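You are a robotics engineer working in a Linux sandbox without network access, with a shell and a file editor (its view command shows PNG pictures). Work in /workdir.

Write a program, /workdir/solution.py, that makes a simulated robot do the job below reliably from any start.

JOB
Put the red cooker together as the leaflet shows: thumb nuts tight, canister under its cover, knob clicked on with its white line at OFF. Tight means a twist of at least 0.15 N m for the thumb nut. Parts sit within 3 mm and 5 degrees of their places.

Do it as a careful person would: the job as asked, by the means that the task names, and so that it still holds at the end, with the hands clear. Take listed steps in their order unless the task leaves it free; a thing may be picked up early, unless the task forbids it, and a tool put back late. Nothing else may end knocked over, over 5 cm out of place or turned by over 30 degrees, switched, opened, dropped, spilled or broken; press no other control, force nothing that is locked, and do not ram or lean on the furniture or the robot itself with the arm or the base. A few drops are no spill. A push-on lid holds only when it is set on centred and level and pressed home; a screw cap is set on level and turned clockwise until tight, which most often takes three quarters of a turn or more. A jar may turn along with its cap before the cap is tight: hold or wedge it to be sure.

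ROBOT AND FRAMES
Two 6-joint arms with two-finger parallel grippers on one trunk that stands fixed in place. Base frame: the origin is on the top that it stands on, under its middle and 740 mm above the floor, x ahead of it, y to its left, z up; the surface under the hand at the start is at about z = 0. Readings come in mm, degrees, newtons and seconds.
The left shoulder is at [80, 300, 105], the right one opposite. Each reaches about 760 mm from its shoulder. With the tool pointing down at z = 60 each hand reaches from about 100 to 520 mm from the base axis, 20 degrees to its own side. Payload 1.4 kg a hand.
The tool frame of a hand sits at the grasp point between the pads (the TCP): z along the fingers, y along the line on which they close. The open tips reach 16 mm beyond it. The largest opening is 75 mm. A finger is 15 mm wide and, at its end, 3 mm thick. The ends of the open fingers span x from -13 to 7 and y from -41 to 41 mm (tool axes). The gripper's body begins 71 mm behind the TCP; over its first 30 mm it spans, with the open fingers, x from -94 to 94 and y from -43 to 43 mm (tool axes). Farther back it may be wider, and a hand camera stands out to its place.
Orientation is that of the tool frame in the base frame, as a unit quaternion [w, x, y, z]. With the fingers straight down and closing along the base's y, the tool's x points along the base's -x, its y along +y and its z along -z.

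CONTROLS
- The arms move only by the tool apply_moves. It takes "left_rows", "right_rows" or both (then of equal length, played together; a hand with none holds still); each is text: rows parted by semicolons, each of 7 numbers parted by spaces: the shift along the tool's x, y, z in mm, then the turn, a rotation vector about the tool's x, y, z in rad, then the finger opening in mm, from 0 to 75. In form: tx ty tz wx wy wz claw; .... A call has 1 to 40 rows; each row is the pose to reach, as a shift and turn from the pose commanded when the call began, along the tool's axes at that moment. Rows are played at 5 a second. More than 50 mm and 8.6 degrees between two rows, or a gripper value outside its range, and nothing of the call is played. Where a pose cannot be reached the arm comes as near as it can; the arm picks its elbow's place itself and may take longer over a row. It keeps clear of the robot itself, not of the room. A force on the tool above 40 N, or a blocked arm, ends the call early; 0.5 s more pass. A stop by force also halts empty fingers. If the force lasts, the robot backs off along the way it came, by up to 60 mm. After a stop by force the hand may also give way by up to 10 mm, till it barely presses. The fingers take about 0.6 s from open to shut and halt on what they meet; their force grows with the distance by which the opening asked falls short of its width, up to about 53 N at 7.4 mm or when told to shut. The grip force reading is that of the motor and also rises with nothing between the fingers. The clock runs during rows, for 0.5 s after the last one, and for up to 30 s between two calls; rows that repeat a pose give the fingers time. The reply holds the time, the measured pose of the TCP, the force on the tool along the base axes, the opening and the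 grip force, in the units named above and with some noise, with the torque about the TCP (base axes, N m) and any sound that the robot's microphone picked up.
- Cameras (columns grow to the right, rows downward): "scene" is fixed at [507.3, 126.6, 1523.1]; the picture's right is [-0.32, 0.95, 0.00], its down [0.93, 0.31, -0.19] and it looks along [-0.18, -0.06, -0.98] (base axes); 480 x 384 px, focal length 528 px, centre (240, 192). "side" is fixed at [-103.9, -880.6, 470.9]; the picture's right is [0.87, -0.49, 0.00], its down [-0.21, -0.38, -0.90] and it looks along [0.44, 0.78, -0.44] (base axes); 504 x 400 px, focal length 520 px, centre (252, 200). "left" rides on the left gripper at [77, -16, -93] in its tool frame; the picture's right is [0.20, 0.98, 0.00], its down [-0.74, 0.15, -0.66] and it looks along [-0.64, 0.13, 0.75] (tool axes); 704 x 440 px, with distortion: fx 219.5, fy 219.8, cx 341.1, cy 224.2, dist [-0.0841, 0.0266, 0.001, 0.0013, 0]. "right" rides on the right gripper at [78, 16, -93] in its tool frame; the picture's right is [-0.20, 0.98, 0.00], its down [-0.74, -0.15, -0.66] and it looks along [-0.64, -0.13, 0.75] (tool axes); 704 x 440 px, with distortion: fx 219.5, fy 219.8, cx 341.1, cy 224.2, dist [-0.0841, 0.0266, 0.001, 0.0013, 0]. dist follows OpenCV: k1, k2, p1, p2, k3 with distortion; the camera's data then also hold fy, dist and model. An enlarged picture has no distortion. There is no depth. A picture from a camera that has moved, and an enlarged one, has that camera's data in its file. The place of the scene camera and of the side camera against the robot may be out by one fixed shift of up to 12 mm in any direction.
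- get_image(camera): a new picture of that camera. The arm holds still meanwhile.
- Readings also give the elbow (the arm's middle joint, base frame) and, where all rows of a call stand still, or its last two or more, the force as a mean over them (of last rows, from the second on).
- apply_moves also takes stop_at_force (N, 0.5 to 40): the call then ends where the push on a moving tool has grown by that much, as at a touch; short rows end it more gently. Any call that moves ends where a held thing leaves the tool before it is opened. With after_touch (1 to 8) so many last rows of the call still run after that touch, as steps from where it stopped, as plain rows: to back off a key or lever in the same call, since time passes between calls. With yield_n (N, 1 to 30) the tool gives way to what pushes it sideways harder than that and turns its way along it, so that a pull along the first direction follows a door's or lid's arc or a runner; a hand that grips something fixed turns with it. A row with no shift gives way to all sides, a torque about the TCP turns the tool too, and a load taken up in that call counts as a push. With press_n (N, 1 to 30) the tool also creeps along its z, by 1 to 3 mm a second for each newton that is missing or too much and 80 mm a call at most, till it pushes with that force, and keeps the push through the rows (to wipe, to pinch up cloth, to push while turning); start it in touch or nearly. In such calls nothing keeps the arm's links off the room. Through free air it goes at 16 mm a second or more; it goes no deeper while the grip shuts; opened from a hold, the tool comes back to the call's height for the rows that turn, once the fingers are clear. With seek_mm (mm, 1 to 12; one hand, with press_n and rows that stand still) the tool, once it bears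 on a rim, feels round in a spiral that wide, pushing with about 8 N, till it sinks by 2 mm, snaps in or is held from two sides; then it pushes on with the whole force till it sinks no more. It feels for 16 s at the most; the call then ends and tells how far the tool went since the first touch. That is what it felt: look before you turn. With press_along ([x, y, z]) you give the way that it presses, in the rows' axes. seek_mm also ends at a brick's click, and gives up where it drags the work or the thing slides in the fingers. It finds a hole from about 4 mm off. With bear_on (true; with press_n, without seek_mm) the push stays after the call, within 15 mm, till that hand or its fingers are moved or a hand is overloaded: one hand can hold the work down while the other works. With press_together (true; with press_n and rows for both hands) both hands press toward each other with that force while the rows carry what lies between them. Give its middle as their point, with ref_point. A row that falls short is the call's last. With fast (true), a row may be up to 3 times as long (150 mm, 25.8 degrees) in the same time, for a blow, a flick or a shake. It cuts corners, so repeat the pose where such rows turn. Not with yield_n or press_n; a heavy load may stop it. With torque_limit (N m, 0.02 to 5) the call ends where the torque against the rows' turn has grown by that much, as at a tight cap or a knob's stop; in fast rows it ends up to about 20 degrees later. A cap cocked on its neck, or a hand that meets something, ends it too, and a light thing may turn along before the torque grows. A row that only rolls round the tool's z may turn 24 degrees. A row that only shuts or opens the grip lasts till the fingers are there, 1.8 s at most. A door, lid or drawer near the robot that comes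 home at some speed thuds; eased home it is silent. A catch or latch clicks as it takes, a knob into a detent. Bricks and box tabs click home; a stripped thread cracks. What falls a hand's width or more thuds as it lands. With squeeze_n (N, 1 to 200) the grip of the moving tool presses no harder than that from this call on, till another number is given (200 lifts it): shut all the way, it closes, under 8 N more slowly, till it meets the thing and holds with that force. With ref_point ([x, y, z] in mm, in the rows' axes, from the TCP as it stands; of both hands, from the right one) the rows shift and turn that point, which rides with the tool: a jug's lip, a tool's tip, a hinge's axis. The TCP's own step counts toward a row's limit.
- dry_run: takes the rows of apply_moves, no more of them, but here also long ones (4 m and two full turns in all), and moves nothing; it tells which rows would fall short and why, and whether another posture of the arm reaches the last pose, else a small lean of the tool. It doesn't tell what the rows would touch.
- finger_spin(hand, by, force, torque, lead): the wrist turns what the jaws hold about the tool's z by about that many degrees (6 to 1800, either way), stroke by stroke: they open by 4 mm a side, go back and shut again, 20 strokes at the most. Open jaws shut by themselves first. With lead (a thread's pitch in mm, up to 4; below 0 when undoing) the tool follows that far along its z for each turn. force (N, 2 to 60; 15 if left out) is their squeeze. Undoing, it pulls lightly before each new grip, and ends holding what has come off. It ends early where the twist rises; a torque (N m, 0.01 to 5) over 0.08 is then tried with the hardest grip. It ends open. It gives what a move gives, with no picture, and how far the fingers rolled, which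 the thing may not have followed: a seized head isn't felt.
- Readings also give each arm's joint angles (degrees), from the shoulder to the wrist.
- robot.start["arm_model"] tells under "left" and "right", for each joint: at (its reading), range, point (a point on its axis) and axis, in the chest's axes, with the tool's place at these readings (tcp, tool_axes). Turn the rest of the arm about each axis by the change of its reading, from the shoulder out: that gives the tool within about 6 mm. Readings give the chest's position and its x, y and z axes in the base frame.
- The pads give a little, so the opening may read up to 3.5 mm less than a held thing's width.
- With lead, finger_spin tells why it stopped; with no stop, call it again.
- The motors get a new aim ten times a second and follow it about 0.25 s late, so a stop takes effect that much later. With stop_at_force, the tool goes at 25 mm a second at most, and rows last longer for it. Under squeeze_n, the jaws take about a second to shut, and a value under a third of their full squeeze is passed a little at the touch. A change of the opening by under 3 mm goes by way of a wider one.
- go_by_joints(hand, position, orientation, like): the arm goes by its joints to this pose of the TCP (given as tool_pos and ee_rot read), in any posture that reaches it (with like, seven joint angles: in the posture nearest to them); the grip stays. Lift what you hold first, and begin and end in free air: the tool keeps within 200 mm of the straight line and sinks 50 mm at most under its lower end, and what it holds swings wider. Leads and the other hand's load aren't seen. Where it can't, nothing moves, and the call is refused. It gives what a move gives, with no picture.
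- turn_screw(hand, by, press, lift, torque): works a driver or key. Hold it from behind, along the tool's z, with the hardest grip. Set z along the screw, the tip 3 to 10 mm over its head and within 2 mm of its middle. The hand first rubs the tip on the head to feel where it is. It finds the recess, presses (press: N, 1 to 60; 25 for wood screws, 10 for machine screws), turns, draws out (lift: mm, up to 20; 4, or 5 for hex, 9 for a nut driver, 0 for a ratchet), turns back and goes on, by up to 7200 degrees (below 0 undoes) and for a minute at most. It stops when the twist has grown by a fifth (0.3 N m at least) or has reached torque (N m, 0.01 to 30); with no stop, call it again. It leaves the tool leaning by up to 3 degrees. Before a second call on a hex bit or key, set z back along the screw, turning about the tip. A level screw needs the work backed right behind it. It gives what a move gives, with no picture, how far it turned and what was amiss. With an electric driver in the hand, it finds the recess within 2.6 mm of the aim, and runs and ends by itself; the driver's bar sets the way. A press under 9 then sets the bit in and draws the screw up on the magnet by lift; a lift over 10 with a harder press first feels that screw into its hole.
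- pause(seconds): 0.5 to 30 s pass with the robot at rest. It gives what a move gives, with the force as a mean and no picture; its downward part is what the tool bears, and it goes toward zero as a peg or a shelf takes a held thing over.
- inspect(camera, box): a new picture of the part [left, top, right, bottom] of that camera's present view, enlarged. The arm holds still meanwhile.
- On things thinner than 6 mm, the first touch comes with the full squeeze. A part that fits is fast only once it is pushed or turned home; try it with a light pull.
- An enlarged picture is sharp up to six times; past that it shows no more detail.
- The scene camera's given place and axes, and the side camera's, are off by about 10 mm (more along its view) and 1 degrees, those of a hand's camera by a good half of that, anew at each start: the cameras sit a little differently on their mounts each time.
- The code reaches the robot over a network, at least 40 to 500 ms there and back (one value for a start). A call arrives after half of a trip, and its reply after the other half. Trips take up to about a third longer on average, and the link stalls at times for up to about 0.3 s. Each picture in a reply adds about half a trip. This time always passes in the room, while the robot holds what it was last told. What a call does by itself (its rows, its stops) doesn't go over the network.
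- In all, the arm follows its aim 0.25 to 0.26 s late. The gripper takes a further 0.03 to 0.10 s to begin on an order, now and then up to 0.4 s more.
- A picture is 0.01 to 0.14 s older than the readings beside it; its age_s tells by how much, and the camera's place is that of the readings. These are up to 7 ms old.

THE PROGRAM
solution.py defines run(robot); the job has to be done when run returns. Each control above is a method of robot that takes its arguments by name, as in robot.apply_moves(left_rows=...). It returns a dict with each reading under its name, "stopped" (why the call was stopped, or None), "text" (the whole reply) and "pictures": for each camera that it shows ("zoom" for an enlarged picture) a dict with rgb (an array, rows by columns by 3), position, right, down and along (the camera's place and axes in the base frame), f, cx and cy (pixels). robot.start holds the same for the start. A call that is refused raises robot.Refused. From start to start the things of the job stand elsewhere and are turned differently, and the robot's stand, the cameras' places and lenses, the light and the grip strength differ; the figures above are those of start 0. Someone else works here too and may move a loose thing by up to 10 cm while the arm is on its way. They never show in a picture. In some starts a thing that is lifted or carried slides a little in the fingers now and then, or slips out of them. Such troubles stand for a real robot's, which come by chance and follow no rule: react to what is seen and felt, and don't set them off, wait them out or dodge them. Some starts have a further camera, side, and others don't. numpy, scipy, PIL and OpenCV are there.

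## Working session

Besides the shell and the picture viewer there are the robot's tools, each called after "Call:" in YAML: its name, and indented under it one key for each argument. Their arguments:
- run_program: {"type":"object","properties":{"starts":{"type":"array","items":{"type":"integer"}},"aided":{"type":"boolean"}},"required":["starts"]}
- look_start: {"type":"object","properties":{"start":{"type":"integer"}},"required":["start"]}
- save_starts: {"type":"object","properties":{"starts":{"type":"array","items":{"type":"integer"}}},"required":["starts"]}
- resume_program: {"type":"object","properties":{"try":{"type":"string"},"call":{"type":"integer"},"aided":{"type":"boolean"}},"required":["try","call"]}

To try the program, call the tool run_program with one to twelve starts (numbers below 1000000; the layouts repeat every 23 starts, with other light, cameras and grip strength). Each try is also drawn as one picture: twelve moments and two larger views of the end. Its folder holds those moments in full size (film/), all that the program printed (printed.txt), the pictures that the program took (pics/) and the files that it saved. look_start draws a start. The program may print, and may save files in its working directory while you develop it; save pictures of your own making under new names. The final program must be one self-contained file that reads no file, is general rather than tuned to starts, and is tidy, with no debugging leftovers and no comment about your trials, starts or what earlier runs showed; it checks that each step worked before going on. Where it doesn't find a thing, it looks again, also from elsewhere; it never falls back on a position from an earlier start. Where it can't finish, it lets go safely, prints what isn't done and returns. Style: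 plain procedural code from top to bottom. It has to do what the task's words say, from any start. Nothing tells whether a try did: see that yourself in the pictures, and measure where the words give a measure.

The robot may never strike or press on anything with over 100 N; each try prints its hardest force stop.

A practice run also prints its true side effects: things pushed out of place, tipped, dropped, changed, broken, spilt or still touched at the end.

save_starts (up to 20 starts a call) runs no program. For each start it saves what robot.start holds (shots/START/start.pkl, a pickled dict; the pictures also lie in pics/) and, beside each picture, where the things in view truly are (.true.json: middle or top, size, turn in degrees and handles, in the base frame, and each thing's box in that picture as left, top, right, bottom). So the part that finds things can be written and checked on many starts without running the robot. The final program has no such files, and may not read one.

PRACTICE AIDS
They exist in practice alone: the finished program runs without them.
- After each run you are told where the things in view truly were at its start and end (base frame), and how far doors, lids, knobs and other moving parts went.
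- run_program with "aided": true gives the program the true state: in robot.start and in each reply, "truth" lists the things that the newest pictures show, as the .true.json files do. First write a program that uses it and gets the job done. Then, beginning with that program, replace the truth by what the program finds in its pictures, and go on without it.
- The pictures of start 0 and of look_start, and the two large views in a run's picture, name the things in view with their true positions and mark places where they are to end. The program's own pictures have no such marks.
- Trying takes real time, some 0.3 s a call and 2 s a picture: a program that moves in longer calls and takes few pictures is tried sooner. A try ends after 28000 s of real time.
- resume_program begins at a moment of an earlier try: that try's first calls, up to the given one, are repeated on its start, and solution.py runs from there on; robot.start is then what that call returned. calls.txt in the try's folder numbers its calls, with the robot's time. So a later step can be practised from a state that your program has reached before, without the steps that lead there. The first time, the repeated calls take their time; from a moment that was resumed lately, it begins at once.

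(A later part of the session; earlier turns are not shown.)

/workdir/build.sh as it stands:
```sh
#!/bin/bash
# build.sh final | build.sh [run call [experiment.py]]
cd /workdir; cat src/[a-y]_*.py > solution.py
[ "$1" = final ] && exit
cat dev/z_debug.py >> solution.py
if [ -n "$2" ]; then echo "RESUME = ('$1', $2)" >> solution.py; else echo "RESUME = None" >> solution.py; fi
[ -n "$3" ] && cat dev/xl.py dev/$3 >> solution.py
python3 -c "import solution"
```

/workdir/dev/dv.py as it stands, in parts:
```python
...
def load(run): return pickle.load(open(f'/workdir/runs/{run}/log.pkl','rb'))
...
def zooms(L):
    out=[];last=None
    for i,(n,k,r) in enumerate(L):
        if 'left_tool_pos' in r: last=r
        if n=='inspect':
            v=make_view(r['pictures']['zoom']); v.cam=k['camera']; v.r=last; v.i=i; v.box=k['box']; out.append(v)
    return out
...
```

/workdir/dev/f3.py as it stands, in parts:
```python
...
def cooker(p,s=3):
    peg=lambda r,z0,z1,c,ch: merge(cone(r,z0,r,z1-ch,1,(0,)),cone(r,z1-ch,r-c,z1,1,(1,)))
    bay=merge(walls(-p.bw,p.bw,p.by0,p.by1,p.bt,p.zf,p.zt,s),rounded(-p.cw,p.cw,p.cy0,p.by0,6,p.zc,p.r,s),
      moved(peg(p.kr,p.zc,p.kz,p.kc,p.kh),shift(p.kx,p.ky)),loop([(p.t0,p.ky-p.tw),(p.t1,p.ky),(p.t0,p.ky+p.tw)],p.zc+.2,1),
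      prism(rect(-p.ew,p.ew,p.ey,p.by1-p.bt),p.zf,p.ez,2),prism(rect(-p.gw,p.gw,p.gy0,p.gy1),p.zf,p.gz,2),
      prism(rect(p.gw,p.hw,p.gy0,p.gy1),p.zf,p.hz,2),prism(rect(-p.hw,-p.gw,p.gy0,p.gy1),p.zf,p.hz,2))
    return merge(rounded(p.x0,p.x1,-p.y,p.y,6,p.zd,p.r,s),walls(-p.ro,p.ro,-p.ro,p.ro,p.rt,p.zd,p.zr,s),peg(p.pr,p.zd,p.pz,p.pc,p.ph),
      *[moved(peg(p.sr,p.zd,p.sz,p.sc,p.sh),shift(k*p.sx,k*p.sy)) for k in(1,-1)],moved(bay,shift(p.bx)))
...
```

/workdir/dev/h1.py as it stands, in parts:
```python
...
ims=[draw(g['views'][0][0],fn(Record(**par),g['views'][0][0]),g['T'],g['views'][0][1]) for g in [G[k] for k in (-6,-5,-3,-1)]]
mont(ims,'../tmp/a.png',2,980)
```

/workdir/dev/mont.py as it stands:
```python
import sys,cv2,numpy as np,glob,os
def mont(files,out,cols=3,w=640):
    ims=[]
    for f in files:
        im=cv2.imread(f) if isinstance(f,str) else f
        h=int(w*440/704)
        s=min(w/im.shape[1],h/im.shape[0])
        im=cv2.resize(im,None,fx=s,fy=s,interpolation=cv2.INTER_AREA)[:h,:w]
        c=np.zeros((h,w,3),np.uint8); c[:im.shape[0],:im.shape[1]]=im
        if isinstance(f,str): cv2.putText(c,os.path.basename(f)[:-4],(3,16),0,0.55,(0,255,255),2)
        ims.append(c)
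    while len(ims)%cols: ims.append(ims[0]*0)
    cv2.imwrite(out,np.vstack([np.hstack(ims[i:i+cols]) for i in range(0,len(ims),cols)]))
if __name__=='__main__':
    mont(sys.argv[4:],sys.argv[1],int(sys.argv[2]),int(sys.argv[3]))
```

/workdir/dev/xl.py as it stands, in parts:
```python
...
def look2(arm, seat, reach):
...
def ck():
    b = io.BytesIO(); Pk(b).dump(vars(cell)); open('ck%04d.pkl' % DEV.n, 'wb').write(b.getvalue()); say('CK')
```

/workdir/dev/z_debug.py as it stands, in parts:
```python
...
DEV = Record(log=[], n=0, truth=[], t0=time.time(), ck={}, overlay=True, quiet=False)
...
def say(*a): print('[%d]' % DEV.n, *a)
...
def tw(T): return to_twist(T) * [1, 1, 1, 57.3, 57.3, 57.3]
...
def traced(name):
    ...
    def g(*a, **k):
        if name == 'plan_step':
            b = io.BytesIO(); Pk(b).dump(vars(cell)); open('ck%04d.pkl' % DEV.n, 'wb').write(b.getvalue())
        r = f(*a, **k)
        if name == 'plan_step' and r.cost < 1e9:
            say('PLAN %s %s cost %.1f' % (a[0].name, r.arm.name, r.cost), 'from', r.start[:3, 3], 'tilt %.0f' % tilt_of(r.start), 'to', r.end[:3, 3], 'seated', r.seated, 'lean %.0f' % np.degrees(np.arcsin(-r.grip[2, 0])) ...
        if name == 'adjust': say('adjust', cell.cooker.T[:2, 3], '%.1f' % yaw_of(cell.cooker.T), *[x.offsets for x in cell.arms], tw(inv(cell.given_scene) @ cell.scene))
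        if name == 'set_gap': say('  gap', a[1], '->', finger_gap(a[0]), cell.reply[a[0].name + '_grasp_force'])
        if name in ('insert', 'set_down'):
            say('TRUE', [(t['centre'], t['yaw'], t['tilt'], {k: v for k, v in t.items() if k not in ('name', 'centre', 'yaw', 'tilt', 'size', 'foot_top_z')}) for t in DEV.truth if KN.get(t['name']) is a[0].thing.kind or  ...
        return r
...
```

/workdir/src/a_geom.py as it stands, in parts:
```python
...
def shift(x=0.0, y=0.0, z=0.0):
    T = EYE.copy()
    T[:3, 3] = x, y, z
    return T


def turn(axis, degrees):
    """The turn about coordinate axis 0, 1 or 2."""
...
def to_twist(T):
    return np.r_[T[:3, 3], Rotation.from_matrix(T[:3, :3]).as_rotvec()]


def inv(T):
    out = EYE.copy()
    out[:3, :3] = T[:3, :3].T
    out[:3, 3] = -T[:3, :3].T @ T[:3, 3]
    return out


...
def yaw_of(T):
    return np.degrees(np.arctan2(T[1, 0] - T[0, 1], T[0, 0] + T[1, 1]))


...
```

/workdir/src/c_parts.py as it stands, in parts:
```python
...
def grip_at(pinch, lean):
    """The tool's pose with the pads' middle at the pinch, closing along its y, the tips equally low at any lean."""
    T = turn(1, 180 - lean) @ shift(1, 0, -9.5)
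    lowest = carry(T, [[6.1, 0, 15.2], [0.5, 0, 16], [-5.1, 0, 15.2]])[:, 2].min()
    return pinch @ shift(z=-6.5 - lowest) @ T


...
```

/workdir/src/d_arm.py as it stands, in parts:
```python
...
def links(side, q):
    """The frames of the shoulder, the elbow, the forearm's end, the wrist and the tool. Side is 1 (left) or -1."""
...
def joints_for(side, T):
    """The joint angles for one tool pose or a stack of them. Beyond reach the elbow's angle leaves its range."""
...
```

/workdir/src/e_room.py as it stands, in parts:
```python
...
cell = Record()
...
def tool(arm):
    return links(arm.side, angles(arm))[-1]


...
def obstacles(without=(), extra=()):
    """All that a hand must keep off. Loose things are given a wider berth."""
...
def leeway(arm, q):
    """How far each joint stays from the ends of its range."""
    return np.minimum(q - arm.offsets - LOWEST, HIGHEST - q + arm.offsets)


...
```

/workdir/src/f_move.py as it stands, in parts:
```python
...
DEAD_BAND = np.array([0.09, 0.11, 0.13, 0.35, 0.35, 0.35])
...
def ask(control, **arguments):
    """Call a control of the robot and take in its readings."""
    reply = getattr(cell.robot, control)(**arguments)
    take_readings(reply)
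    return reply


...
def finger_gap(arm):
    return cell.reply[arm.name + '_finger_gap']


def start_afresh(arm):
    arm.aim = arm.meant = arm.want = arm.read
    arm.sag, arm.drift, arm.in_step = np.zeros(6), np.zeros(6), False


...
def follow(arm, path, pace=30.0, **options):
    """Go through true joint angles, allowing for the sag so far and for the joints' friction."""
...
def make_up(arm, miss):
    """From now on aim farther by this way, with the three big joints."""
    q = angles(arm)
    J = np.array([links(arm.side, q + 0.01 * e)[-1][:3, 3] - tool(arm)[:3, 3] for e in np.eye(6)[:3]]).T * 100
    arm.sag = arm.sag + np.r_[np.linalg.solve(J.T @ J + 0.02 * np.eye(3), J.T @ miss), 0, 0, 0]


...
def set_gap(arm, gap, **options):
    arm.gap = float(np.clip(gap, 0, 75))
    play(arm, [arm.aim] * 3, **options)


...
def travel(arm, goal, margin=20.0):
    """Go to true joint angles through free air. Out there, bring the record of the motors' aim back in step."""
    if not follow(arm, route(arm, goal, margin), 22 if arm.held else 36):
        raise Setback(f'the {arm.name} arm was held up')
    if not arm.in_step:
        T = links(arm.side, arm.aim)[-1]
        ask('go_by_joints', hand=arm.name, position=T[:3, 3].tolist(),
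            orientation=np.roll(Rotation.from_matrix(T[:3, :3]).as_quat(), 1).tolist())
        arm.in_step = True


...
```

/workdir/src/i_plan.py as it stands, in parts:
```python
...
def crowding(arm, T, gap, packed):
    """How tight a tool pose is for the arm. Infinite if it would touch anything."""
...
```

Call:
resume_program:
  try: "012_start0"
  call: 148
  aided: true

```text
start 0: the program ran to its end; ended at 305 s after 9 calls; force stops 0; side effects: gs nut is still touched; picture: runs/014_start0/film.png
truly, at the start (base frame, mm): red cooker middle [385.0, 38.0, 42.0], turned -92.0 degrees; drip pan middle [420.0, 350.0, 19.0], turned -87.0 degrees; burner base middle [298.0, 531.0, 13.0], turned -132.0 degrees; flame ring middle [177.0, 445.0, 12.0], turned 180.0 degrees; burner cap middle [154.0, 210.0, 8.0], turned 160.0 degrees; pot prong middle [272.0, -187.0, 34.0], turned 180.0 degrees; pot prong middle [272.0, -234.0, 34.0], turned 180.0 degrees; pot prong middle [272.0, -281.0, 34.0], turned 180.0 degrees; pot prong middle [272.0, -328.0, 34.0], turned 180.0 degrees; blue gas canister middle [440.0, -199.0, 37.0], turned -90.0 degrees; canister cover middle [440.0, -302.0, 21.0], turned -90.0 degrees; thumb nut middle [231.0, -501.0, 9.0], turned 105.0 degrees; thumb nut middle [349.0, -496.0, 9.0], turned -52.0 degrees; control knob middle [209.0, -395.0, 21.0], turned 8.0 degrees; slotted draining board middle [375.0, -287.0, 13.0], turned -90.0 degrees; grey draining board middle [368.0, 349.0, 4.0], turned -89.0 degrees
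truly, at the end (base frame, mm): red cooker middle [385.0, 37.0, 42.0], turned -92.0 degrees; drip pan middle [387.0, 84.0, 71.0], turned -92.0 degrees; burner base middle [298.0, 531.0, 13.0], turned -132.0 degrees; flame ring middle [177.0, 445.0, 12.0], turned 180.0 degrees; burner cap middle [154.0, 210.0, 8.0], turned 160.0 degrees; pot prong middle [272.0, -187.0, 34.0], turned 180.0 degrees; pot prong middle [272.0, -234.0, 34.0], turned 180.0 degrees; pot prong middle [272.0, -281.0, 34.0], turned 180.0 degrees; pot prong middle [272.0, -328.0, 34.0], turned 180.0 degrees; blue gas canister middle [440.0, -199.0, 37.0], turned -90.0 degrees; canister cover middle [440.0, -302.0, 21.0], turned -90.0 degrees; thumb nut middle [156.0, -176.0, 9.0], turned -105.0 degrees; thumb nut middle [446.0, 20.0, 78.0], turned 44.0 degrees; control knob middle [209.0, -395.0, 21.0], turned 8.0 degrees; cooker leaflet middle [650.0, 33.0, 133.0], turned -90.0 degrees; grey draining board middle [368.0, 349.0, 4.0], turned -89.0 degrees
[151]    nut in seat [ 2.96 -1.23 16.61 -0.35 -1.76 -0.03] local [ 3.08 -1.09 16.42] grip [ 1.84 -0.26 12.36]
[152] miss [ 1.5   0.23 -1.44]
[153] miss [-0.3   0.14 -0.24]
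[154] d-1.2 [-1.97  0.04  7.14  0.23  0.06  0.05] F [7.0, 4.2, 5.4] M [-0.06, 0.02, -0.04] lag [-0.    0.17 -0.25 -0.58  0.    0.1 ] gap 24.5
[155] d-1.2 [-1.65  0.32  6.24  0.18 -0.04  0.04] F [0.8, 0.5, 5.5] M [-0.14, 0.1, -0.01] lag [-0.05  0.16  0.45 -1.15 -0.03  0.05] gap 24.5
[157]    nut in seat [-1.07  0.56  6.48 -0.1   0.18  0.07] local [-1.03  0.62  6.45] grip [ 1.9  -0.27 12.33]
[157] TRUE [([446.0, 20.0, 78.0], 44.0, 0)]
[157] CK
[157] END t=42 cpu=2
```

```bash
cd /workdir/dev && cat > x2.py <<'E'
def experiment():
    arm, seat, thing = cell.x
    DEV.quiet = True; DEAD_BAND[:] = 0
    base = tool(arm) @ arm.grip; base = shift(*base[:3, 3]) @ turn(2, yaw_of(base))
    goal = lambda h=0, a=0: shift(z=h) @ base @ turn(2, a) @ inv(arm.grip)
    say([(a, round(float(leeway(arm, joints_for(arm.side, goal(0, a))).min())), round(float(crowding(arm, goal(-6, a), 36, obstacles())), 1)) for a in range(90, -121, -15)])
    def arc(h, a, b, **k):
        return follow(arm, joints_for(arm.side, np.array([goal(h, x) for x in np.linspace(a, b, int(abs(b - a) / 7) + 2)[1:]])), 30, **k)
    def st(tag):
        r = cell.reply; t = [t for t in DEV.truth if t['name'] == 'thumb nut' and t['centre'][2] > 50][0]
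        say(tag, tw(inv(base) @ tool(arm) @ arm.grip).round(1), 'Fz', r['right_force'][2], 'Mz', r['right_moment'][2], 'gap', finger_gap(arm), 'T', t['centre'], t['yaw'], t['tilt'])
    h = -2
    for k in range(12):
        ok = arc(h, 0, -60, torque_limit=0.15); st('turned')
        if not ok: break
        set_gap(arm, 36)
        if k < 2: st('open')
        h = -(k + 1) / 6
        arc(h, -60, 0)
        if k < 2: st('back')
        set_gap(arm, 0, squeeze_n=12)
        if k in (0, 5): look2(arm, seat, 3); arm.grip = inv(goal(0, 0)) @ base
    look2(arm, seat, 3)
    ck()
E
sed -i 's/if k in (0, 5): look2(arm, seat, 3); arm.grip = .*/if k in (0, 5): G = arm.grip; look2(arm, seat, 3); arm.grip = G/' x2.py; sed -i "s/if name == 'set_gap':/if name == 'set_gap' and not DEV.quiet:/" z_debug.py
cd .. && ./build.sh 014_start0 157 x2.py; tail -2 runs/014_start0/calls.txt
```

```text
156 304.0 s inspect
157 304.8 s inspect
```

Call:
resume_program:
  try: "014_start0"
  call: 157
  aided: true

```text
start 0: the program ran to its end; ended at 430 s after 54 calls; force stops 0; side effects: gs nut is still touched; picture: runs/015_start0/film.png
truly, at the start (base frame, mm): red cooker middle [385.0, 38.0, 42.0], turned -92.0 degrees; drip pan middle [420.0, 350.0, 19.0], turned -87.0 degrees; burner base middle [298.0, 531.0, 13.0], turned -132.0 degrees; flame ring middle [177.0, 445.0, 12.0], turned 180.0 degrees; burner cap middle [154.0, 210.0, 8.0], turned 160.0 degrees; pot prong middle [272.0, -187.0, 34.0], turned 180.0 degrees; pot prong middle [272.0, -234.0, 34.0], turned 180.0 degrees; pot prong middle [272.0, -281.0, 34.0], turned 180.0 degrees; pot prong middle [272.0, -328.0, 34.0], turned 180.0 degrees; blue gas canister middle [440.0, -199.0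, 37.0], turned -90.0 degrees; canister cover middle [440.0, -302.0, 21.0], turned -90.0 degrees; thumb nut middle [231.0, -501.0, 9.0], turned 105.0 degrees; thumb nut middle [349.0, -496.0, 9.0], turned -52.0 degrees; control knob middle [209.0, -395.0, 21.0], turned 8.0 degrees; slotted draining board middle [375.0, -287.0, 13.0], turned -90.0 degrees; grey draining board middle [368.0, 349.0, 4.0], turned -89.0 degrees
truly, at the end (base frame, mm): red cooker middle [385.0, 37.0, 42.0], turned -92.0 degrees; drip pan middle [387.0, 84.0, 71.0], turned -92.0 degrees; burner base middle [298.0, 531.0, 13.0], turned -132.0 degrees; flame ring middle [177.0, 445.0, 12.0], turned 180.0 degrees; burner cap middle [154.0, 210.0, 8.0], turned 160.0 degrees; pot prong middle [272.0, -187.0, 34.0], turned 180.0 degrees; pot prong middle [272.0, -234.0, 34.0], turned 180.0 degrees; pot prong middle [272.0, -281.0, 34.0], turned 180.0 degrees; pot prong middle [272.0, -328.0, 34.0], turned 180.0 degrees; blue gas canister middle [440.0, -199.0, 37.0], turned -90.0 degrees; canister cover middle [440.0, -302.0, 21.0], turned -90.0 degrees; thumb nut middle [156.0, -176.0, 9.0], turned -105.0 degrees; thumb nut middle [446.0, 20.0, 76.0], turned 47.0 degrees; control knob middle [209.0, -395.0, 21.0], turned 8.0 degrees; cooker leaflet middle [650.0, 33.0, 133.0], turned -90.0 degrees; grey draining board middle [368.0, 349.0, 4.0], turned -89.0 degrees
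[157] [(90, -44, 0.0), (75, -31, 0.0), (60, -18, 0.0), (45, -3, 0.0), (30, 13, 0.0), (15, 22, 0.0), (0, 27, 0.0), (-15, 29, 0.0), (-30, 29, 0.0), (-45, 25, 0.0), (-60, 19, 0.0), (-75, 9, 0.0), (-90, -10, 0.0), (-105, -23, 0.0), (-120, -36, 0.0)]
[158] turned [  0.7   0.8   0.5   0.4   0.2 -58.7] Fz -3.2 Mz 0.09 gap 24.5 T [446.0, 20.0, 78.0] -15.0 0
[159] open [  0.8   0.3   0.6   0.5   0.3 -59.3] Fz -2.3 Mz 0.1 gap 36.5 T [446.0, 20.0, 78.0] -15.0 0
[160] back [ 4.1 -3.   3.  -0.6 -1.  -1.1] Fz -2.7 Mz -0.07 gap 36.5 T [446.0, 20.0, 78.0] -15.0 0
[163]    nut in seat [-0.88  0.58  6.37 -0.08  0.19 -0.31] local [-0.84  0.6   6.2 ] grip [ 6.4  -0.37 13.1 ]
[164] turned [  3.3  -1.1   3.    0.5  -0.5 -58.9] Fz -0.2 Mz 0.08 gap 25.0 T [446.0, 20.0, 78.0] -74.0 0
[165] open [  3.2  -1.2   3.    0.7  -0.5 -59.5] Fz 0.6 Mz 0.07 gap 36.0 T [446.0, 20.0, 78.0] -74.0 0
[166] back [ 4.9 -3.1  3.9 -0.3 -1.2 -1.1] Fz -2.4 Mz -0.09 gap 36.0 T [446.0, 20.0, 78.0] -74.0 0
[168] turned [  3.7  -1.4   3.5   0.6  -0.9 -58.8] Fz 0.0 Mz 0.09 gap 25.0 T [446.0, 20.0, 78.0] -133.0 0
[172] turned [  3.5  -0.8   3.2   0.5  -0.9 -59.1] Fz -0.6 Mz 0.06 gap 25.0 T [446.0, 20.0, 77.0] 167.0 0
[176] turned [  3.7  -1.1   2.4   0.4  -0.7 -58.9] Fz 7.2 Mz 0.12 gap 25.0 T [446.0, 20.0, 77.0] 108.0 0
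[180] turned [  3.6  -1.2   2.9   0.5  -0.8 -58.7] Fz 0.4 Mz 0.06 gap 25.5 T [446.0, 20.0, 77.0] 48.0 0
[185]    nut in seat [ 5.97  1.19 11.91  3.27  0.58 -0.1 ] local [ 6.03  1.22 11.82] grip [-1.28 -0.52 11.01]
[186] turned [  4.   -1.3   3.3   0.4  -1.  -58.8] Fz 0.3 Mz 0.09 gap 25.0 T [446.0, 20.0, 77.0] -12.0 0
[190] turned [  3.7  -1.2   2.5   0.8  -0.8 -59. ] Fz -0.1 Mz 0.1 gap 25.5 T [446.0, 20.0, 77.0] -72.0 0
[194] turned [  2.1   0.1   0.7   0.6   0.1 -58.8] Fz 4.0 Mz 0.09 gap 25.2 T [446.0, 20.0, 77.0] -132.0 0
[198] turned [  3.6  -1.    2.7   0.6  -0.9 -58.8] Fz -0.1 Mz 0.1 gap 25.0 T [446.0, 20.0, 76.0] 168.0 0
[202] turned [  3.6  -1.1   2.3   0.7  -0.9 -59.2] Fz 4.0 Mz 0.09 gap 25.0 T [446.0, 20.0, 76.0] 108.0 0
[206] turned [  3.3  -0.5   2.1   0.6  -0.6 -58.7] Fz -0.6 Mz 0.07 gap 25.0 T [446.0, 20.0, 76.0] 48.0 0
[211]    nut in seat [ 0.46 -0.21  5.6  -1.54 -4.57 -0.42] local [ 0.52 -0.16  5.49] grip [ 5.7  -0.75 12.92]
[211] CK
[211] END t=291 cpu=3
```

```bash
cd /workdir/dev && cat > x2.py <<'E'
def experiment():
    arm, seat, thing = cell.x
    DEV.quiet = True; DEAD_BAND[:] = 0
    base = shift(-1.0, -.6, 4.3) @ cell.cooker.T @ seat; base = shift(*base[:3, 3]) @ turn(2, yaw_of(base))
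    G = grip_at(shift(z=13), 25); arm.grip = inv(G)
    goal = lambda h=0, a=0: shift(z=h) @ base @ turn(2, a) @ G
    def arc(h, a, b, gap, **k):
        arm.gap = gap
        qs = joints_for(arm.side, np.array([goal(h, x) for x in np.linspace(a, b, int(abs(b - a) / 15) + 2)[1:]]))
        arm.want = qs[-1] - arm.offsets; aims = [arm.aim] + list(qs - arm.offsets + arm.sag)
        back = inv(links(arm.side, arm.aim)[-1])
        text = '; '.join(' '.join(f'{v:.5f}' for v in (*to_twist(back @ links(arm.side, q)[-1]), arm.gap)) for q in aims)
        r = ask('apply_moves', right_rows=text, fast=True, **k); arm.aim = arm.meant = aims[-1]
        if r['stopped']: start_afresh(arm)
        return goal(h, b)[:3, 3] - tool(arm)[:3, 3]
    def st(tag):
        r = cell.reply; t = [t for t in DEV.truth if t['name'] == 'thumb nut' and t['centre'][2] > 50][0]
        say(tag, tw(inv(base) @ tool(arm) @ arm.grip).round(1), 'Fz', r['right_force'][2], 'M', r['right_moment'], 'roll %.2f' % (arm.aim - arm.read)[5], 'gap', finger_gap(arm), r['right_grasp_force'], 'T', t['centre'], t['yaw'], r['time_s'])
    h = 0; a = -60; n = 0
    for k in range(19):
        miss = arc(h, a, 30, 36)
        if k < 4 or k == 10: st('back')
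        make_up(arm, .8 * miss)
        if k == 0: arc(h, 30, 30, 36)
        a = -70; arc(h, 30, a, 0, squeeze_n=10)
        if k < 3 or k > 11: st('turned')
        h = max(h - 100 / 360, -4.3)
        n += cell.reply['right_moment'][2] > .16
        if n == 2: break
    ck()
    miss = arc(h, a, 0, 36); make_up(arm, .8 * miss); arc(h, 0, -10, 36); st('ready')
    arc(h, -10, -10, 0, squeeze_n=200); st('shut')
    for a in (1, 2, 3, 4, 5, 6, 8, 10, 13, 16, 20):
        arc(h, -10 - a, -10 - a, 0); st('tight%d' % a)
E
cd .. && ./build.sh 015_start0 211 x2.py; tail -1 runs/015_start0/calls.txt
```

```text
211 430.0 s inspect
```

Call:
resume_program:
  try: "015_start0"
  call: 211
  aided: true

```text
start 0: the program ran to its end; ended at 431 s after 1 calls; force stops 0; side effects: gs nut is still touched; picture: runs/016_start0/film.png
truly, at the start (base frame, mm): red cooker middle [385.0, 38.0, 42.0], turned -92.0 degrees; drip pan middle [420.0, 350.0, 19.0], turned -87.0 degrees; burner base middle [298.0, 531.0, 13.0], turned -132.0 degrees; flame ring middle [177.0, 445.0, 12.0], turned 180.0 degrees; burner cap middle [154.0, 210.0, 8.0], turned 160.0 degrees; pot prong middle [272.0, -187.0, 34.0], turned 180.0 degrees; pot prong middle [272.0, -234.0, 34.0], turned 180.0 degrees; pot prong middle [272.0, -281.0, 34.0], turned 180.0 degrees; pot prong middle [272.0, -328.0, 34.0], turned 180.0 degrees; blue gas canister middle [440.0, -199.0, 37.0], turned -90.0 degrees; canister cover middle [440.0, -302.0, 21.0], turned -90.0 degrees; thumb nut middle [231.0, -501.0, 9.0], turned 105.0 degrees; thumb nut middle [349.0, -496.0, 9.0], turned -52.0 degrees; control knob middle [209.0, -395.0, 21.0], turned 8.0 degrees; slotted draining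 board middle [375.0, -287.0, 13.0], turned -90.0 degrees; grey draining board middle [368.0, 349.0, 4.0], turned -89.0 degrees
truly, at the end (base frame, mm): red cooker middle [385.0, 37.0, 42.0], turned -92.0 degrees; drip pan middle [387.0, 84.0, 71.0], turned -92.0 degrees; burner base middle [298.0, 531.0, 13.0], turned -132.0 degrees; flame ring middle [177.0, 445.0, 12.0], turned 180.0 degrees; burner cap middle [154.0, 210.0, 8.0], turned 160.0 degrees; pot prong middle [272.0, -187.0, 34.0], turned 180.0 degrees; pot prong middle [272.0, -234.0, 34.0], turned 180.0 degrees; pot prong middle [272.0, -281.0, 34.0], turned 180.0 degrees; pot prong middle [272.0, -328.0, 34.0], turned 180.0 degrees; blue gas canister middle [440.0, -199.0, 37.0], turned -90.0 degrees; canister cover middle [440.0, -302.0, 21.0], turned -90.0 degrees; thumb nut middle [156.0, -176.0, 9.0], turned -105.0 degrees; thumb nut middle [446.0, 20.0, 76.0], turned 47.0 degrees; control knob middle [209.0, -395.0, 21.0], turned 8.0 degrees; cooker leaflet middle [650.0, 33.0, 133.0], turned -90.0 degrees; grey draining board middle [368.0, 349.0, 4.0], turned -89.0 degrees
[212] REFUSED apply_moves row 2 steps farther than a row can; nothing moved
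Traceback (most recent call last):
  File "solution.py", line 1437, in run
    if 'experiment' in globals(): return experiment()
                                         ~~~~~~~~~~^^
  File "solution.py", line 1483, in experiment
    miss = arc(h, a, 30, 36)
  File "solution.py", line 1475, in arc
    r = ask('apply_moves', right_rows=text, fast=True, **k); arm.aim = arm.meant = aims[-1]
  File "solution.py", line 653, in ask
    reply = getattr(cell.robot, control)(**arguments)
  File "solution.py", line 1398, in f
    try: r = getattr(s.r, name)(**kw)
             ~~~~~~~~~~~~~~~~~~^^^^^^
Refused: row 2 steps farther than a row can; nothing moved

[212] END t=255 cpu=1
```

```bash
cd /workdir && sed -i 's/h = 0; a = -60; n = 0/h = 0; a = 0; n = 0/' dev/x2.py && ./build.sh 015_start0 211 x2.py
```

```text
(no output)
```

Call:
resume_program:
  try: "015_start0"
  call: 211
  aided: true

```text
start 0: the program ran to its end; ended at 556 s after 53 calls; force stops 0; side effects: gs nut is still touched; picture: runs/017_start0/film.png
truly, at the start (base frame, mm): red cooker middle [385.0, 38.0, 42.0], turned -92.0 degrees; drip pan middle [420.0, 350.0, 19.0], turned -87.0 degrees; burner base middle [298.0, 531.0, 13.0], turned -132.0 degrees; flame ring middle [177.0, 445.0, 12.0], turned 180.0 degrees; burner cap middle [154.0, 210.0, 8.0], turned 160.0 degrees; pot prong middle [272.0, -187.0, 34.0], turned 180.0 degrees; pot prong middle [272.0, -234.0, 34.0], turned 180.0 degrees; pot prong middle [272.0, -281.0, 34.0], turned 180.0 degrees; pot prong middle [272.0, -328.0, 34.0], turned 180.0 degrees; blue gas canister middle [440.0, -199.0, 37.0], turned -90.0 degrees; canister cover middle [440.0, -302.0, 21.0], turned -90.0 degrees;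 thumb nut middle [231.0, -501.0, 9.0], turned 105.0 degrees; thumb nut middle [349.0, -496.0, 9.0], turned -52.0 degrees; control knob middle [209.0, -395.0, 21.0], turned 8.0 degrees; slotted draining board middle [375.0, -287.0, 13.0], turned -90.0 degrees; grey draining board middle [368.0, 349.0, 4.0], turned -89.0 degrees
truly, at the end (base frame, mm): red cooker middle [383.0, 37.0, 42.0], turned -93.0 degrees; drip pan middle [384.0, 83.0, 71.0], turned -93.0 degrees; burner base middle [298.0, 531.0, 13.0], turned -132.0 degrees; flame ring middle [177.0, 445.0, 12.0], turned 180.0 degrees; burner cap middle [154.0, 210.0, 8.0], turned 160.0 degrees; pot prong middle [272.0, -187.0, 34.0], turned 180.0 degrees; pot prong middle [272.0, -234.0, 34.0], turned 180.0 degrees; pot prong middle [272.0, -281.0, 34.0], turned 180.0 degrees; pot prong middle [272.0, -328.0, 34.0], turned 180.0 degrees; blue gas canister middle [440.0, -199.0, 37.0], turned -90.0 degrees; canister cover middle [440.0, -302.0, 21.0], turned -90.0 degrees; thumb nut middle [156.0, -176.0, 9.0], turned -105.0 degrees; thumb nut middle [444.0, 18.0, 72.0], turned 16.0 degrees; control knob middle [209.0, -395.0, 21.0], turned 8.0 degrees; cooker leaflet middle [650.0, 33.0, 133.0], turned -90.0 degrees; grey draining board middle [368.0, 349.0, 4.0], turned -89.0 degrees
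 T [445.0, 19.0, 73.0] -128.0 509.8
[242] turned [ -0.3   4.6  -5.9   0.4   1.2 -66.4] Fz -0.8 M [-0.04, 0.11, 0.06] roll 3.42 gap 26.0 9.3 T [445.0, 19.0, 72.0] 135.0 515.2
[244] turned [ -0.2   3.9  -5.3   0.4   0.6 -68.1] Fz 0.6 M [-0.02, 0.05, 0.12] roll 1.67 gap 25.5 8.3 T [445.0, 19.0, 72.0] 40.0 521.3
[246] turned [  1.3   1.1  -5.7   0.1  -0.1 -66.5] Fz -0.5 M [0.08, 0.03, 0.12] roll 3.52 gap 26.2 11.2 T [444.0, 19.0, 72.0] 24.0 526.9
[248] turned [  1.9  -1.   -5.7  -0.1   0.1 -66.5] Fz -0.3 M [0.04, 0.03, 0.19] roll 3.80 gap 26.0 12.9 T [444.0, 18.0, 72.0] 22.0 533.2
[250] turned [ -0.7   3.3  -5.8   0.3   0.5 -67.7] Fz -0.7 M [0.03, 0.03, 0.23] roll 2.09 gap 26.0 11.1 T [444.0, 18.0, 72.0] 22.0 538.8
[250] CK
[252] ready [-3.9  4.1 -6.6  0.6  1.  -7.8] Fz 1.6 M [-0.01, 0.08, 0.02] roll 1.85 gap 36.0 0.1 T [444.0, 18.0, 72.0] 21.0 541.9
[253] shut [-3.9  3.8 -7.   0.7  1.  -9.1] Fz 3.4 M [0.05, 0.17, 0.13] roll 0.57 gap 25.2 52.7 T [444.0, 18.0, 72.0] 21.0 543.3
[254] tight1 [-3.9  3.8 -7.1  0.6  0.9 -9.2] Fz 5.1 M [-0.03, 0.21, 0.23] roll 1.43 gap 25.2 52.6 T [444.0, 18.0, 72.0] 21.0 544.4
[255] tight2 [-4.   4.  -7.1  0.6  0.9 -9.8] Fz 4.7 M [0.09, 0.16, 0.35] roll 1.87 gap 25.2 53.1 T [444.0, 18.0, 72.0] 21.0 545.5
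[256] tight3 [ -3.9   4.1  -7.1   0.6   0.8 -10.4] Fz 5.9 M [0.05, 0.17, 0.37] roll 2.21 gap 25.2 52.9 T [444.0, 18.0, 72.0] 21.0 546.7
[257] tight4 [ -3.9   4.   -7.1   0.4   0.8 -11.4] Fz 5.0 M [0.08, 0.05, 0.37] roll 2.25 gap 25.2 52.8 T [444.0, 18.0, 72.0] 20.0 547.8
[258] tight5 [ -3.6   3.9  -7.3   0.4   0.9 -12.3] Fz 0.1 M [0.08, -0.01, 0.39] roll 2.34 gap 25.2 53.2 T [444.0, 18.0, 72.0] 19.0 548.9
[259] tight6 [ -3.8   4.2  -7.1   0.3   0.8 -13.3] Fz 4.4 M [0.08, 0.16, 0.41] roll 2.25 gap 25.2 52.5 T [444.0, 18.0, 72.0] 19.0 550.0
[260] tight8 [ -4.1   4.3  -7.    0.4   1.  -15.5] Fz 0.7 M [0.09, 0.03, 0.37] roll 2.05 gap 25.2 53.3 T [444.0, 18.0, 72.0] 18.0 551.3
[261] tight10 [ -4.4   4.5  -7.1   0.4   1.  -17.7] Fz 5.9 M [0.18, 0.02, 0.33] roll 1.88 gap 25.0 53.4 T [444.0, 18.0, 72.0] 18.0 552.4
[262] tight13 [ -4.5   4.9  -7.    0.3   1.1 -20.5] Fz 3.4 M [0.07, -0.02, 0.23] roll 2.03 gap 25.0 52.8 T [444.0, 18.0, 72.0] 18.0 553.5
[263] tight16 [ -4.3   4.9  -6.9   0.2   1.1 -23.3] Fz 1.3 M [0.12, 0.06, 0.37] roll 2.24 gap 24.8 53.2 T [444.0, 18.0, 72.0] 18.0 554.6
[264] tight20 [ -4.5   4.9  -7.1  -0.    1.  -26.5] Fz -0.2 M [0.05, 0.0, 0.48] roll 3.08 gap 24.8 52.8 T [444.0, 18.0, 72.0] 16.0 555.8
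[264] END t=327 cpu=1
```

```bash
cd /workdir && head -12 runs/017_start0/printed.txt | cut -c1-200
```

```text
[212] back [ 4.7 -3.3  4.3 -0.8 -0.9 28.3] Fz -3.3 M [-0.01, -0.09, -0.04] roll -1.64 gap 36.5 0.1 T [446.0, 20.0, 76.0] 47.0 432.0
[214] turned [  1.3   2.5   1.1   0.7   0.1 -68.9] Fz 4.1 M [-0.01, 0.03, 0.1] roll 0.90 gap 25.5 10.7 T [446.0, 20.0, 76.0] -52.0 436.4
[215] back [ 3.1 -2.7  1.5 -0.4 -0.4 26.9] Fz -2.0 M [-0.01, -0.04, -0.03] roll -3.19 gap 36.5 0.1 T [446.0, 20.0, 76.0] -45.0 438.9
[216] turned [  1.7   2.7   0.3   0.3   0.3 -66.4] Fz -0.4 M [-0.05, 0.04, 0.06] roll 3.46 gap 25.2 10.1 T [446.0, 20.0, 75.0] -142.0 442.1
[217] back [ 1.1 -1.1 -1.  -0.5  0.1 27. ] Fz -1.7 M [-0.03, -0.04, -0.06] roll -3.19 gap 36.2 0.1 T [446.0, 20.0, 76.0] -132.0 444.6
[218] turned [  1.    4.   -0.8   0.3   0.4 -66.4] Fz 0.5 M [-0.06, 0.04, 0.05] roll 3.34 gap 25.5 11.4 T [446.0, 20.0, 75.0] 131.0 447.9
[219] back [-2.3  1.3 -1.2  0.2  0.3 28.4] Fz -3.6 M [-0.04, -0.06, -0.09] roll -1.80 gap 35.5 0.2 T [446.0, 20.0, 75.0] 141.0 450.6
[233] back [-1.  -0.3 -3.6 -0.3  0.2 27. ] Fz -3.8 M [0.02, -0.07, -0.03] roll -3.13 gap 36.0 0.0 T [446.0, 20.0, 74.0] -121.0 489.4
[238] turned [ -0.2   4.   -4.5   0.7   0.8 -66.4] Fz 0.0 M [0.0, 0.04, 0.12] roll 3.45 gap 26.0 13.1 T [445.0, 19.0, 73.0] -34.0 504.1
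[240] turned [ -0.1   4.3  -4.5   0.5   0.5 -66.4] Fz 0.2 M [-0.05, 0.06, 0.08] roll 3.39 gap 26.0 11.8 T [445.0, 19.0, 73.0] -128.0 509.8
[242] turned [ -0.3   4.6  -5.9   0.4   1.2 -66.4] Fz -0.8 M [-0.04, 0.11, 0.06] roll 3.42 gap 26.0 9.3 T [445.0, 19.0, 72.0] 135.0 515.2
[244] turned [ -0.2   3.9  -5.3   0.4   0.6 -68.1] Fz 0.6 M [-0.02, 0.05, 0.12] roll 1.67 gap 25.5 8.3 T [445.0, 19.0, 72.0] 40.0 521.3
```

```bash
cd /workdir/dev
python3 - <<'E'
from dv import *
ims=[]
for s in range(23):
    d=pickle.load(open(f'/workdir/shots/{s}/start.pkl','rb')); p=d['pictures']['scene']; im=p['rgb'][...,::-1].copy(); cv2.putText(im,str(s),(5,25),0,.9,(0,255,255),2); ims.append(im)
    print(s,np.round(p['position']),np.round(p['along'],2),round(p['f']),p['rgb'].shape[:2],'side' in d['pictures'] and np.round(d['pictures']['side']['position']))
mont(ims,'../tmp/a.png',5,400)
L=load('006_start0'); print([(v.box,v.size,round(v.f)) for v in zooms(L)[:11]])
E
```

```text
0 [ 507.  127. 1523.] [-0.18 -0.06 -0.98] 528 (384, 480) [-104. -881.  471.]
1 [-193.  -56. 1456.] [ 0.3   0.19 -0.93] 515 (384, 480) [  267. -1133.   421.]
2 [-218.  -40. 1479.] [ 0.3   0.04 -0.95] 528 (384, 480) [ -822. -1863.   863.]
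3 [ 471.   55. 1192.] [-0.18 -0.06 -0.98] 429 (384, 480) [-121.   65. 1493.]
4 [-151.   85. 1161.] [ 0.38  0.06 -0.92] 478 (384, 480) [ -210. -1115.   623.]
5 [ 416. -170. 1551.] [-0.07  0.08 -0.99] 483 (384, 480) [-301. -861. 1068.]
6 [ 393.  191. 1222.] [-0.16 -0.12 -0.98] 377 (384, 480) [-176.  519. 1023.]
7 [-100.   89. 1554.] [ 0.25  0.08 -0.97] 528 (384, 480) [ -967. -1012.   822.]
8 [  59.  317. 1094.] [ 0.15 -0.23 -0.96] 360 (384, 480) [ -334. -1054.   535.]
9 [ 254. -144. 1177.] [ 0.04  0.07 -1.  ] 428 (384, 480) [-154.  361.  928.]
10 [-153.  281. 1462.] [ 0.34 -0.13 -0.93] 528 (384, 480) [ -355. -1073.   454.]
11 [ 525.   59. 1116.] [-0.26  0.05 -0.96] 436 (384, 480) [ -71.   32. 1453.]
12 [  50.  202. 1154.] [ 0.13 -0.1  -0.99] 353 (384, 480) [ -63. -870.  459.]
13 [   5.  106. 1208.] [ 0.23  0.02 -0.97] 481 (384, 480) [ 114. -902.  346.]
14 [ -61.  -98. 1228.] [ 0.25  0.07 -0.97] 436 (384, 480) [ -639. -1489.   790.]
15 [-196.  530.  968.] [ 0.41 -0.34 -0.85] 372 (384, 480) [ -339. -1088.   562.]
16 [ 506.   -3. 1181.] [-0.22  0.02 -0.98] 420 (384, 480) [ -2. 518. 997.]
17 [ 264.  241. 1173.] [-0.02 -0.13 -0.99] 391 (384, 480) [  62. -695.  838.]
18 [   9.  135. 1183.] [ 0.21  0.06 -0.98] 408 (384, 480) [-507. -818.  646.]
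19 [ 128.  486. 1488.] [ 0.08 -0.22 -0.97] 468 (384, 480) [ -552. -1930.   617.]
20 [  16.  157. 1222.] [ 0.16  0.01 -0.99] 420 (384, 480) [-263. -794. 1121.]
21 [ -28.  117. 1180.] [ 0.25  0.04 -0.97] 437 (384, 480) [ -195. -1105.   557.]
22 [-171.  -13. 1155.] [ 0.34  0.19 -0.92] 404 (384, 480) [-497. -553.  505.]
[([127, 167, 319, 320], array([480, 384]), 1319), ([163, 196, 283, 292], array([480, 384]), 2110), ([265, 244, 385, 340], array([480, 384]), 2110), ([358, 239, 438, 303], array([480, 384]), 3165), ([340, 189, 420, 253], array([480, 384]), 3165), ([265, 157, 345, 221], array([480, 384]), 3165), ([122, 150, 202, 214], array([480, 384]), 3165), ([78, 188, 198, 284], array([480, 384]), 2110), ([45, 177, 165, 273], array([480, 384]), 2110), ([30, 107, 110, 171], array([480, 384]), 3165), ([64, 110, 144, 174], array([480, 384]), 3165)]
```

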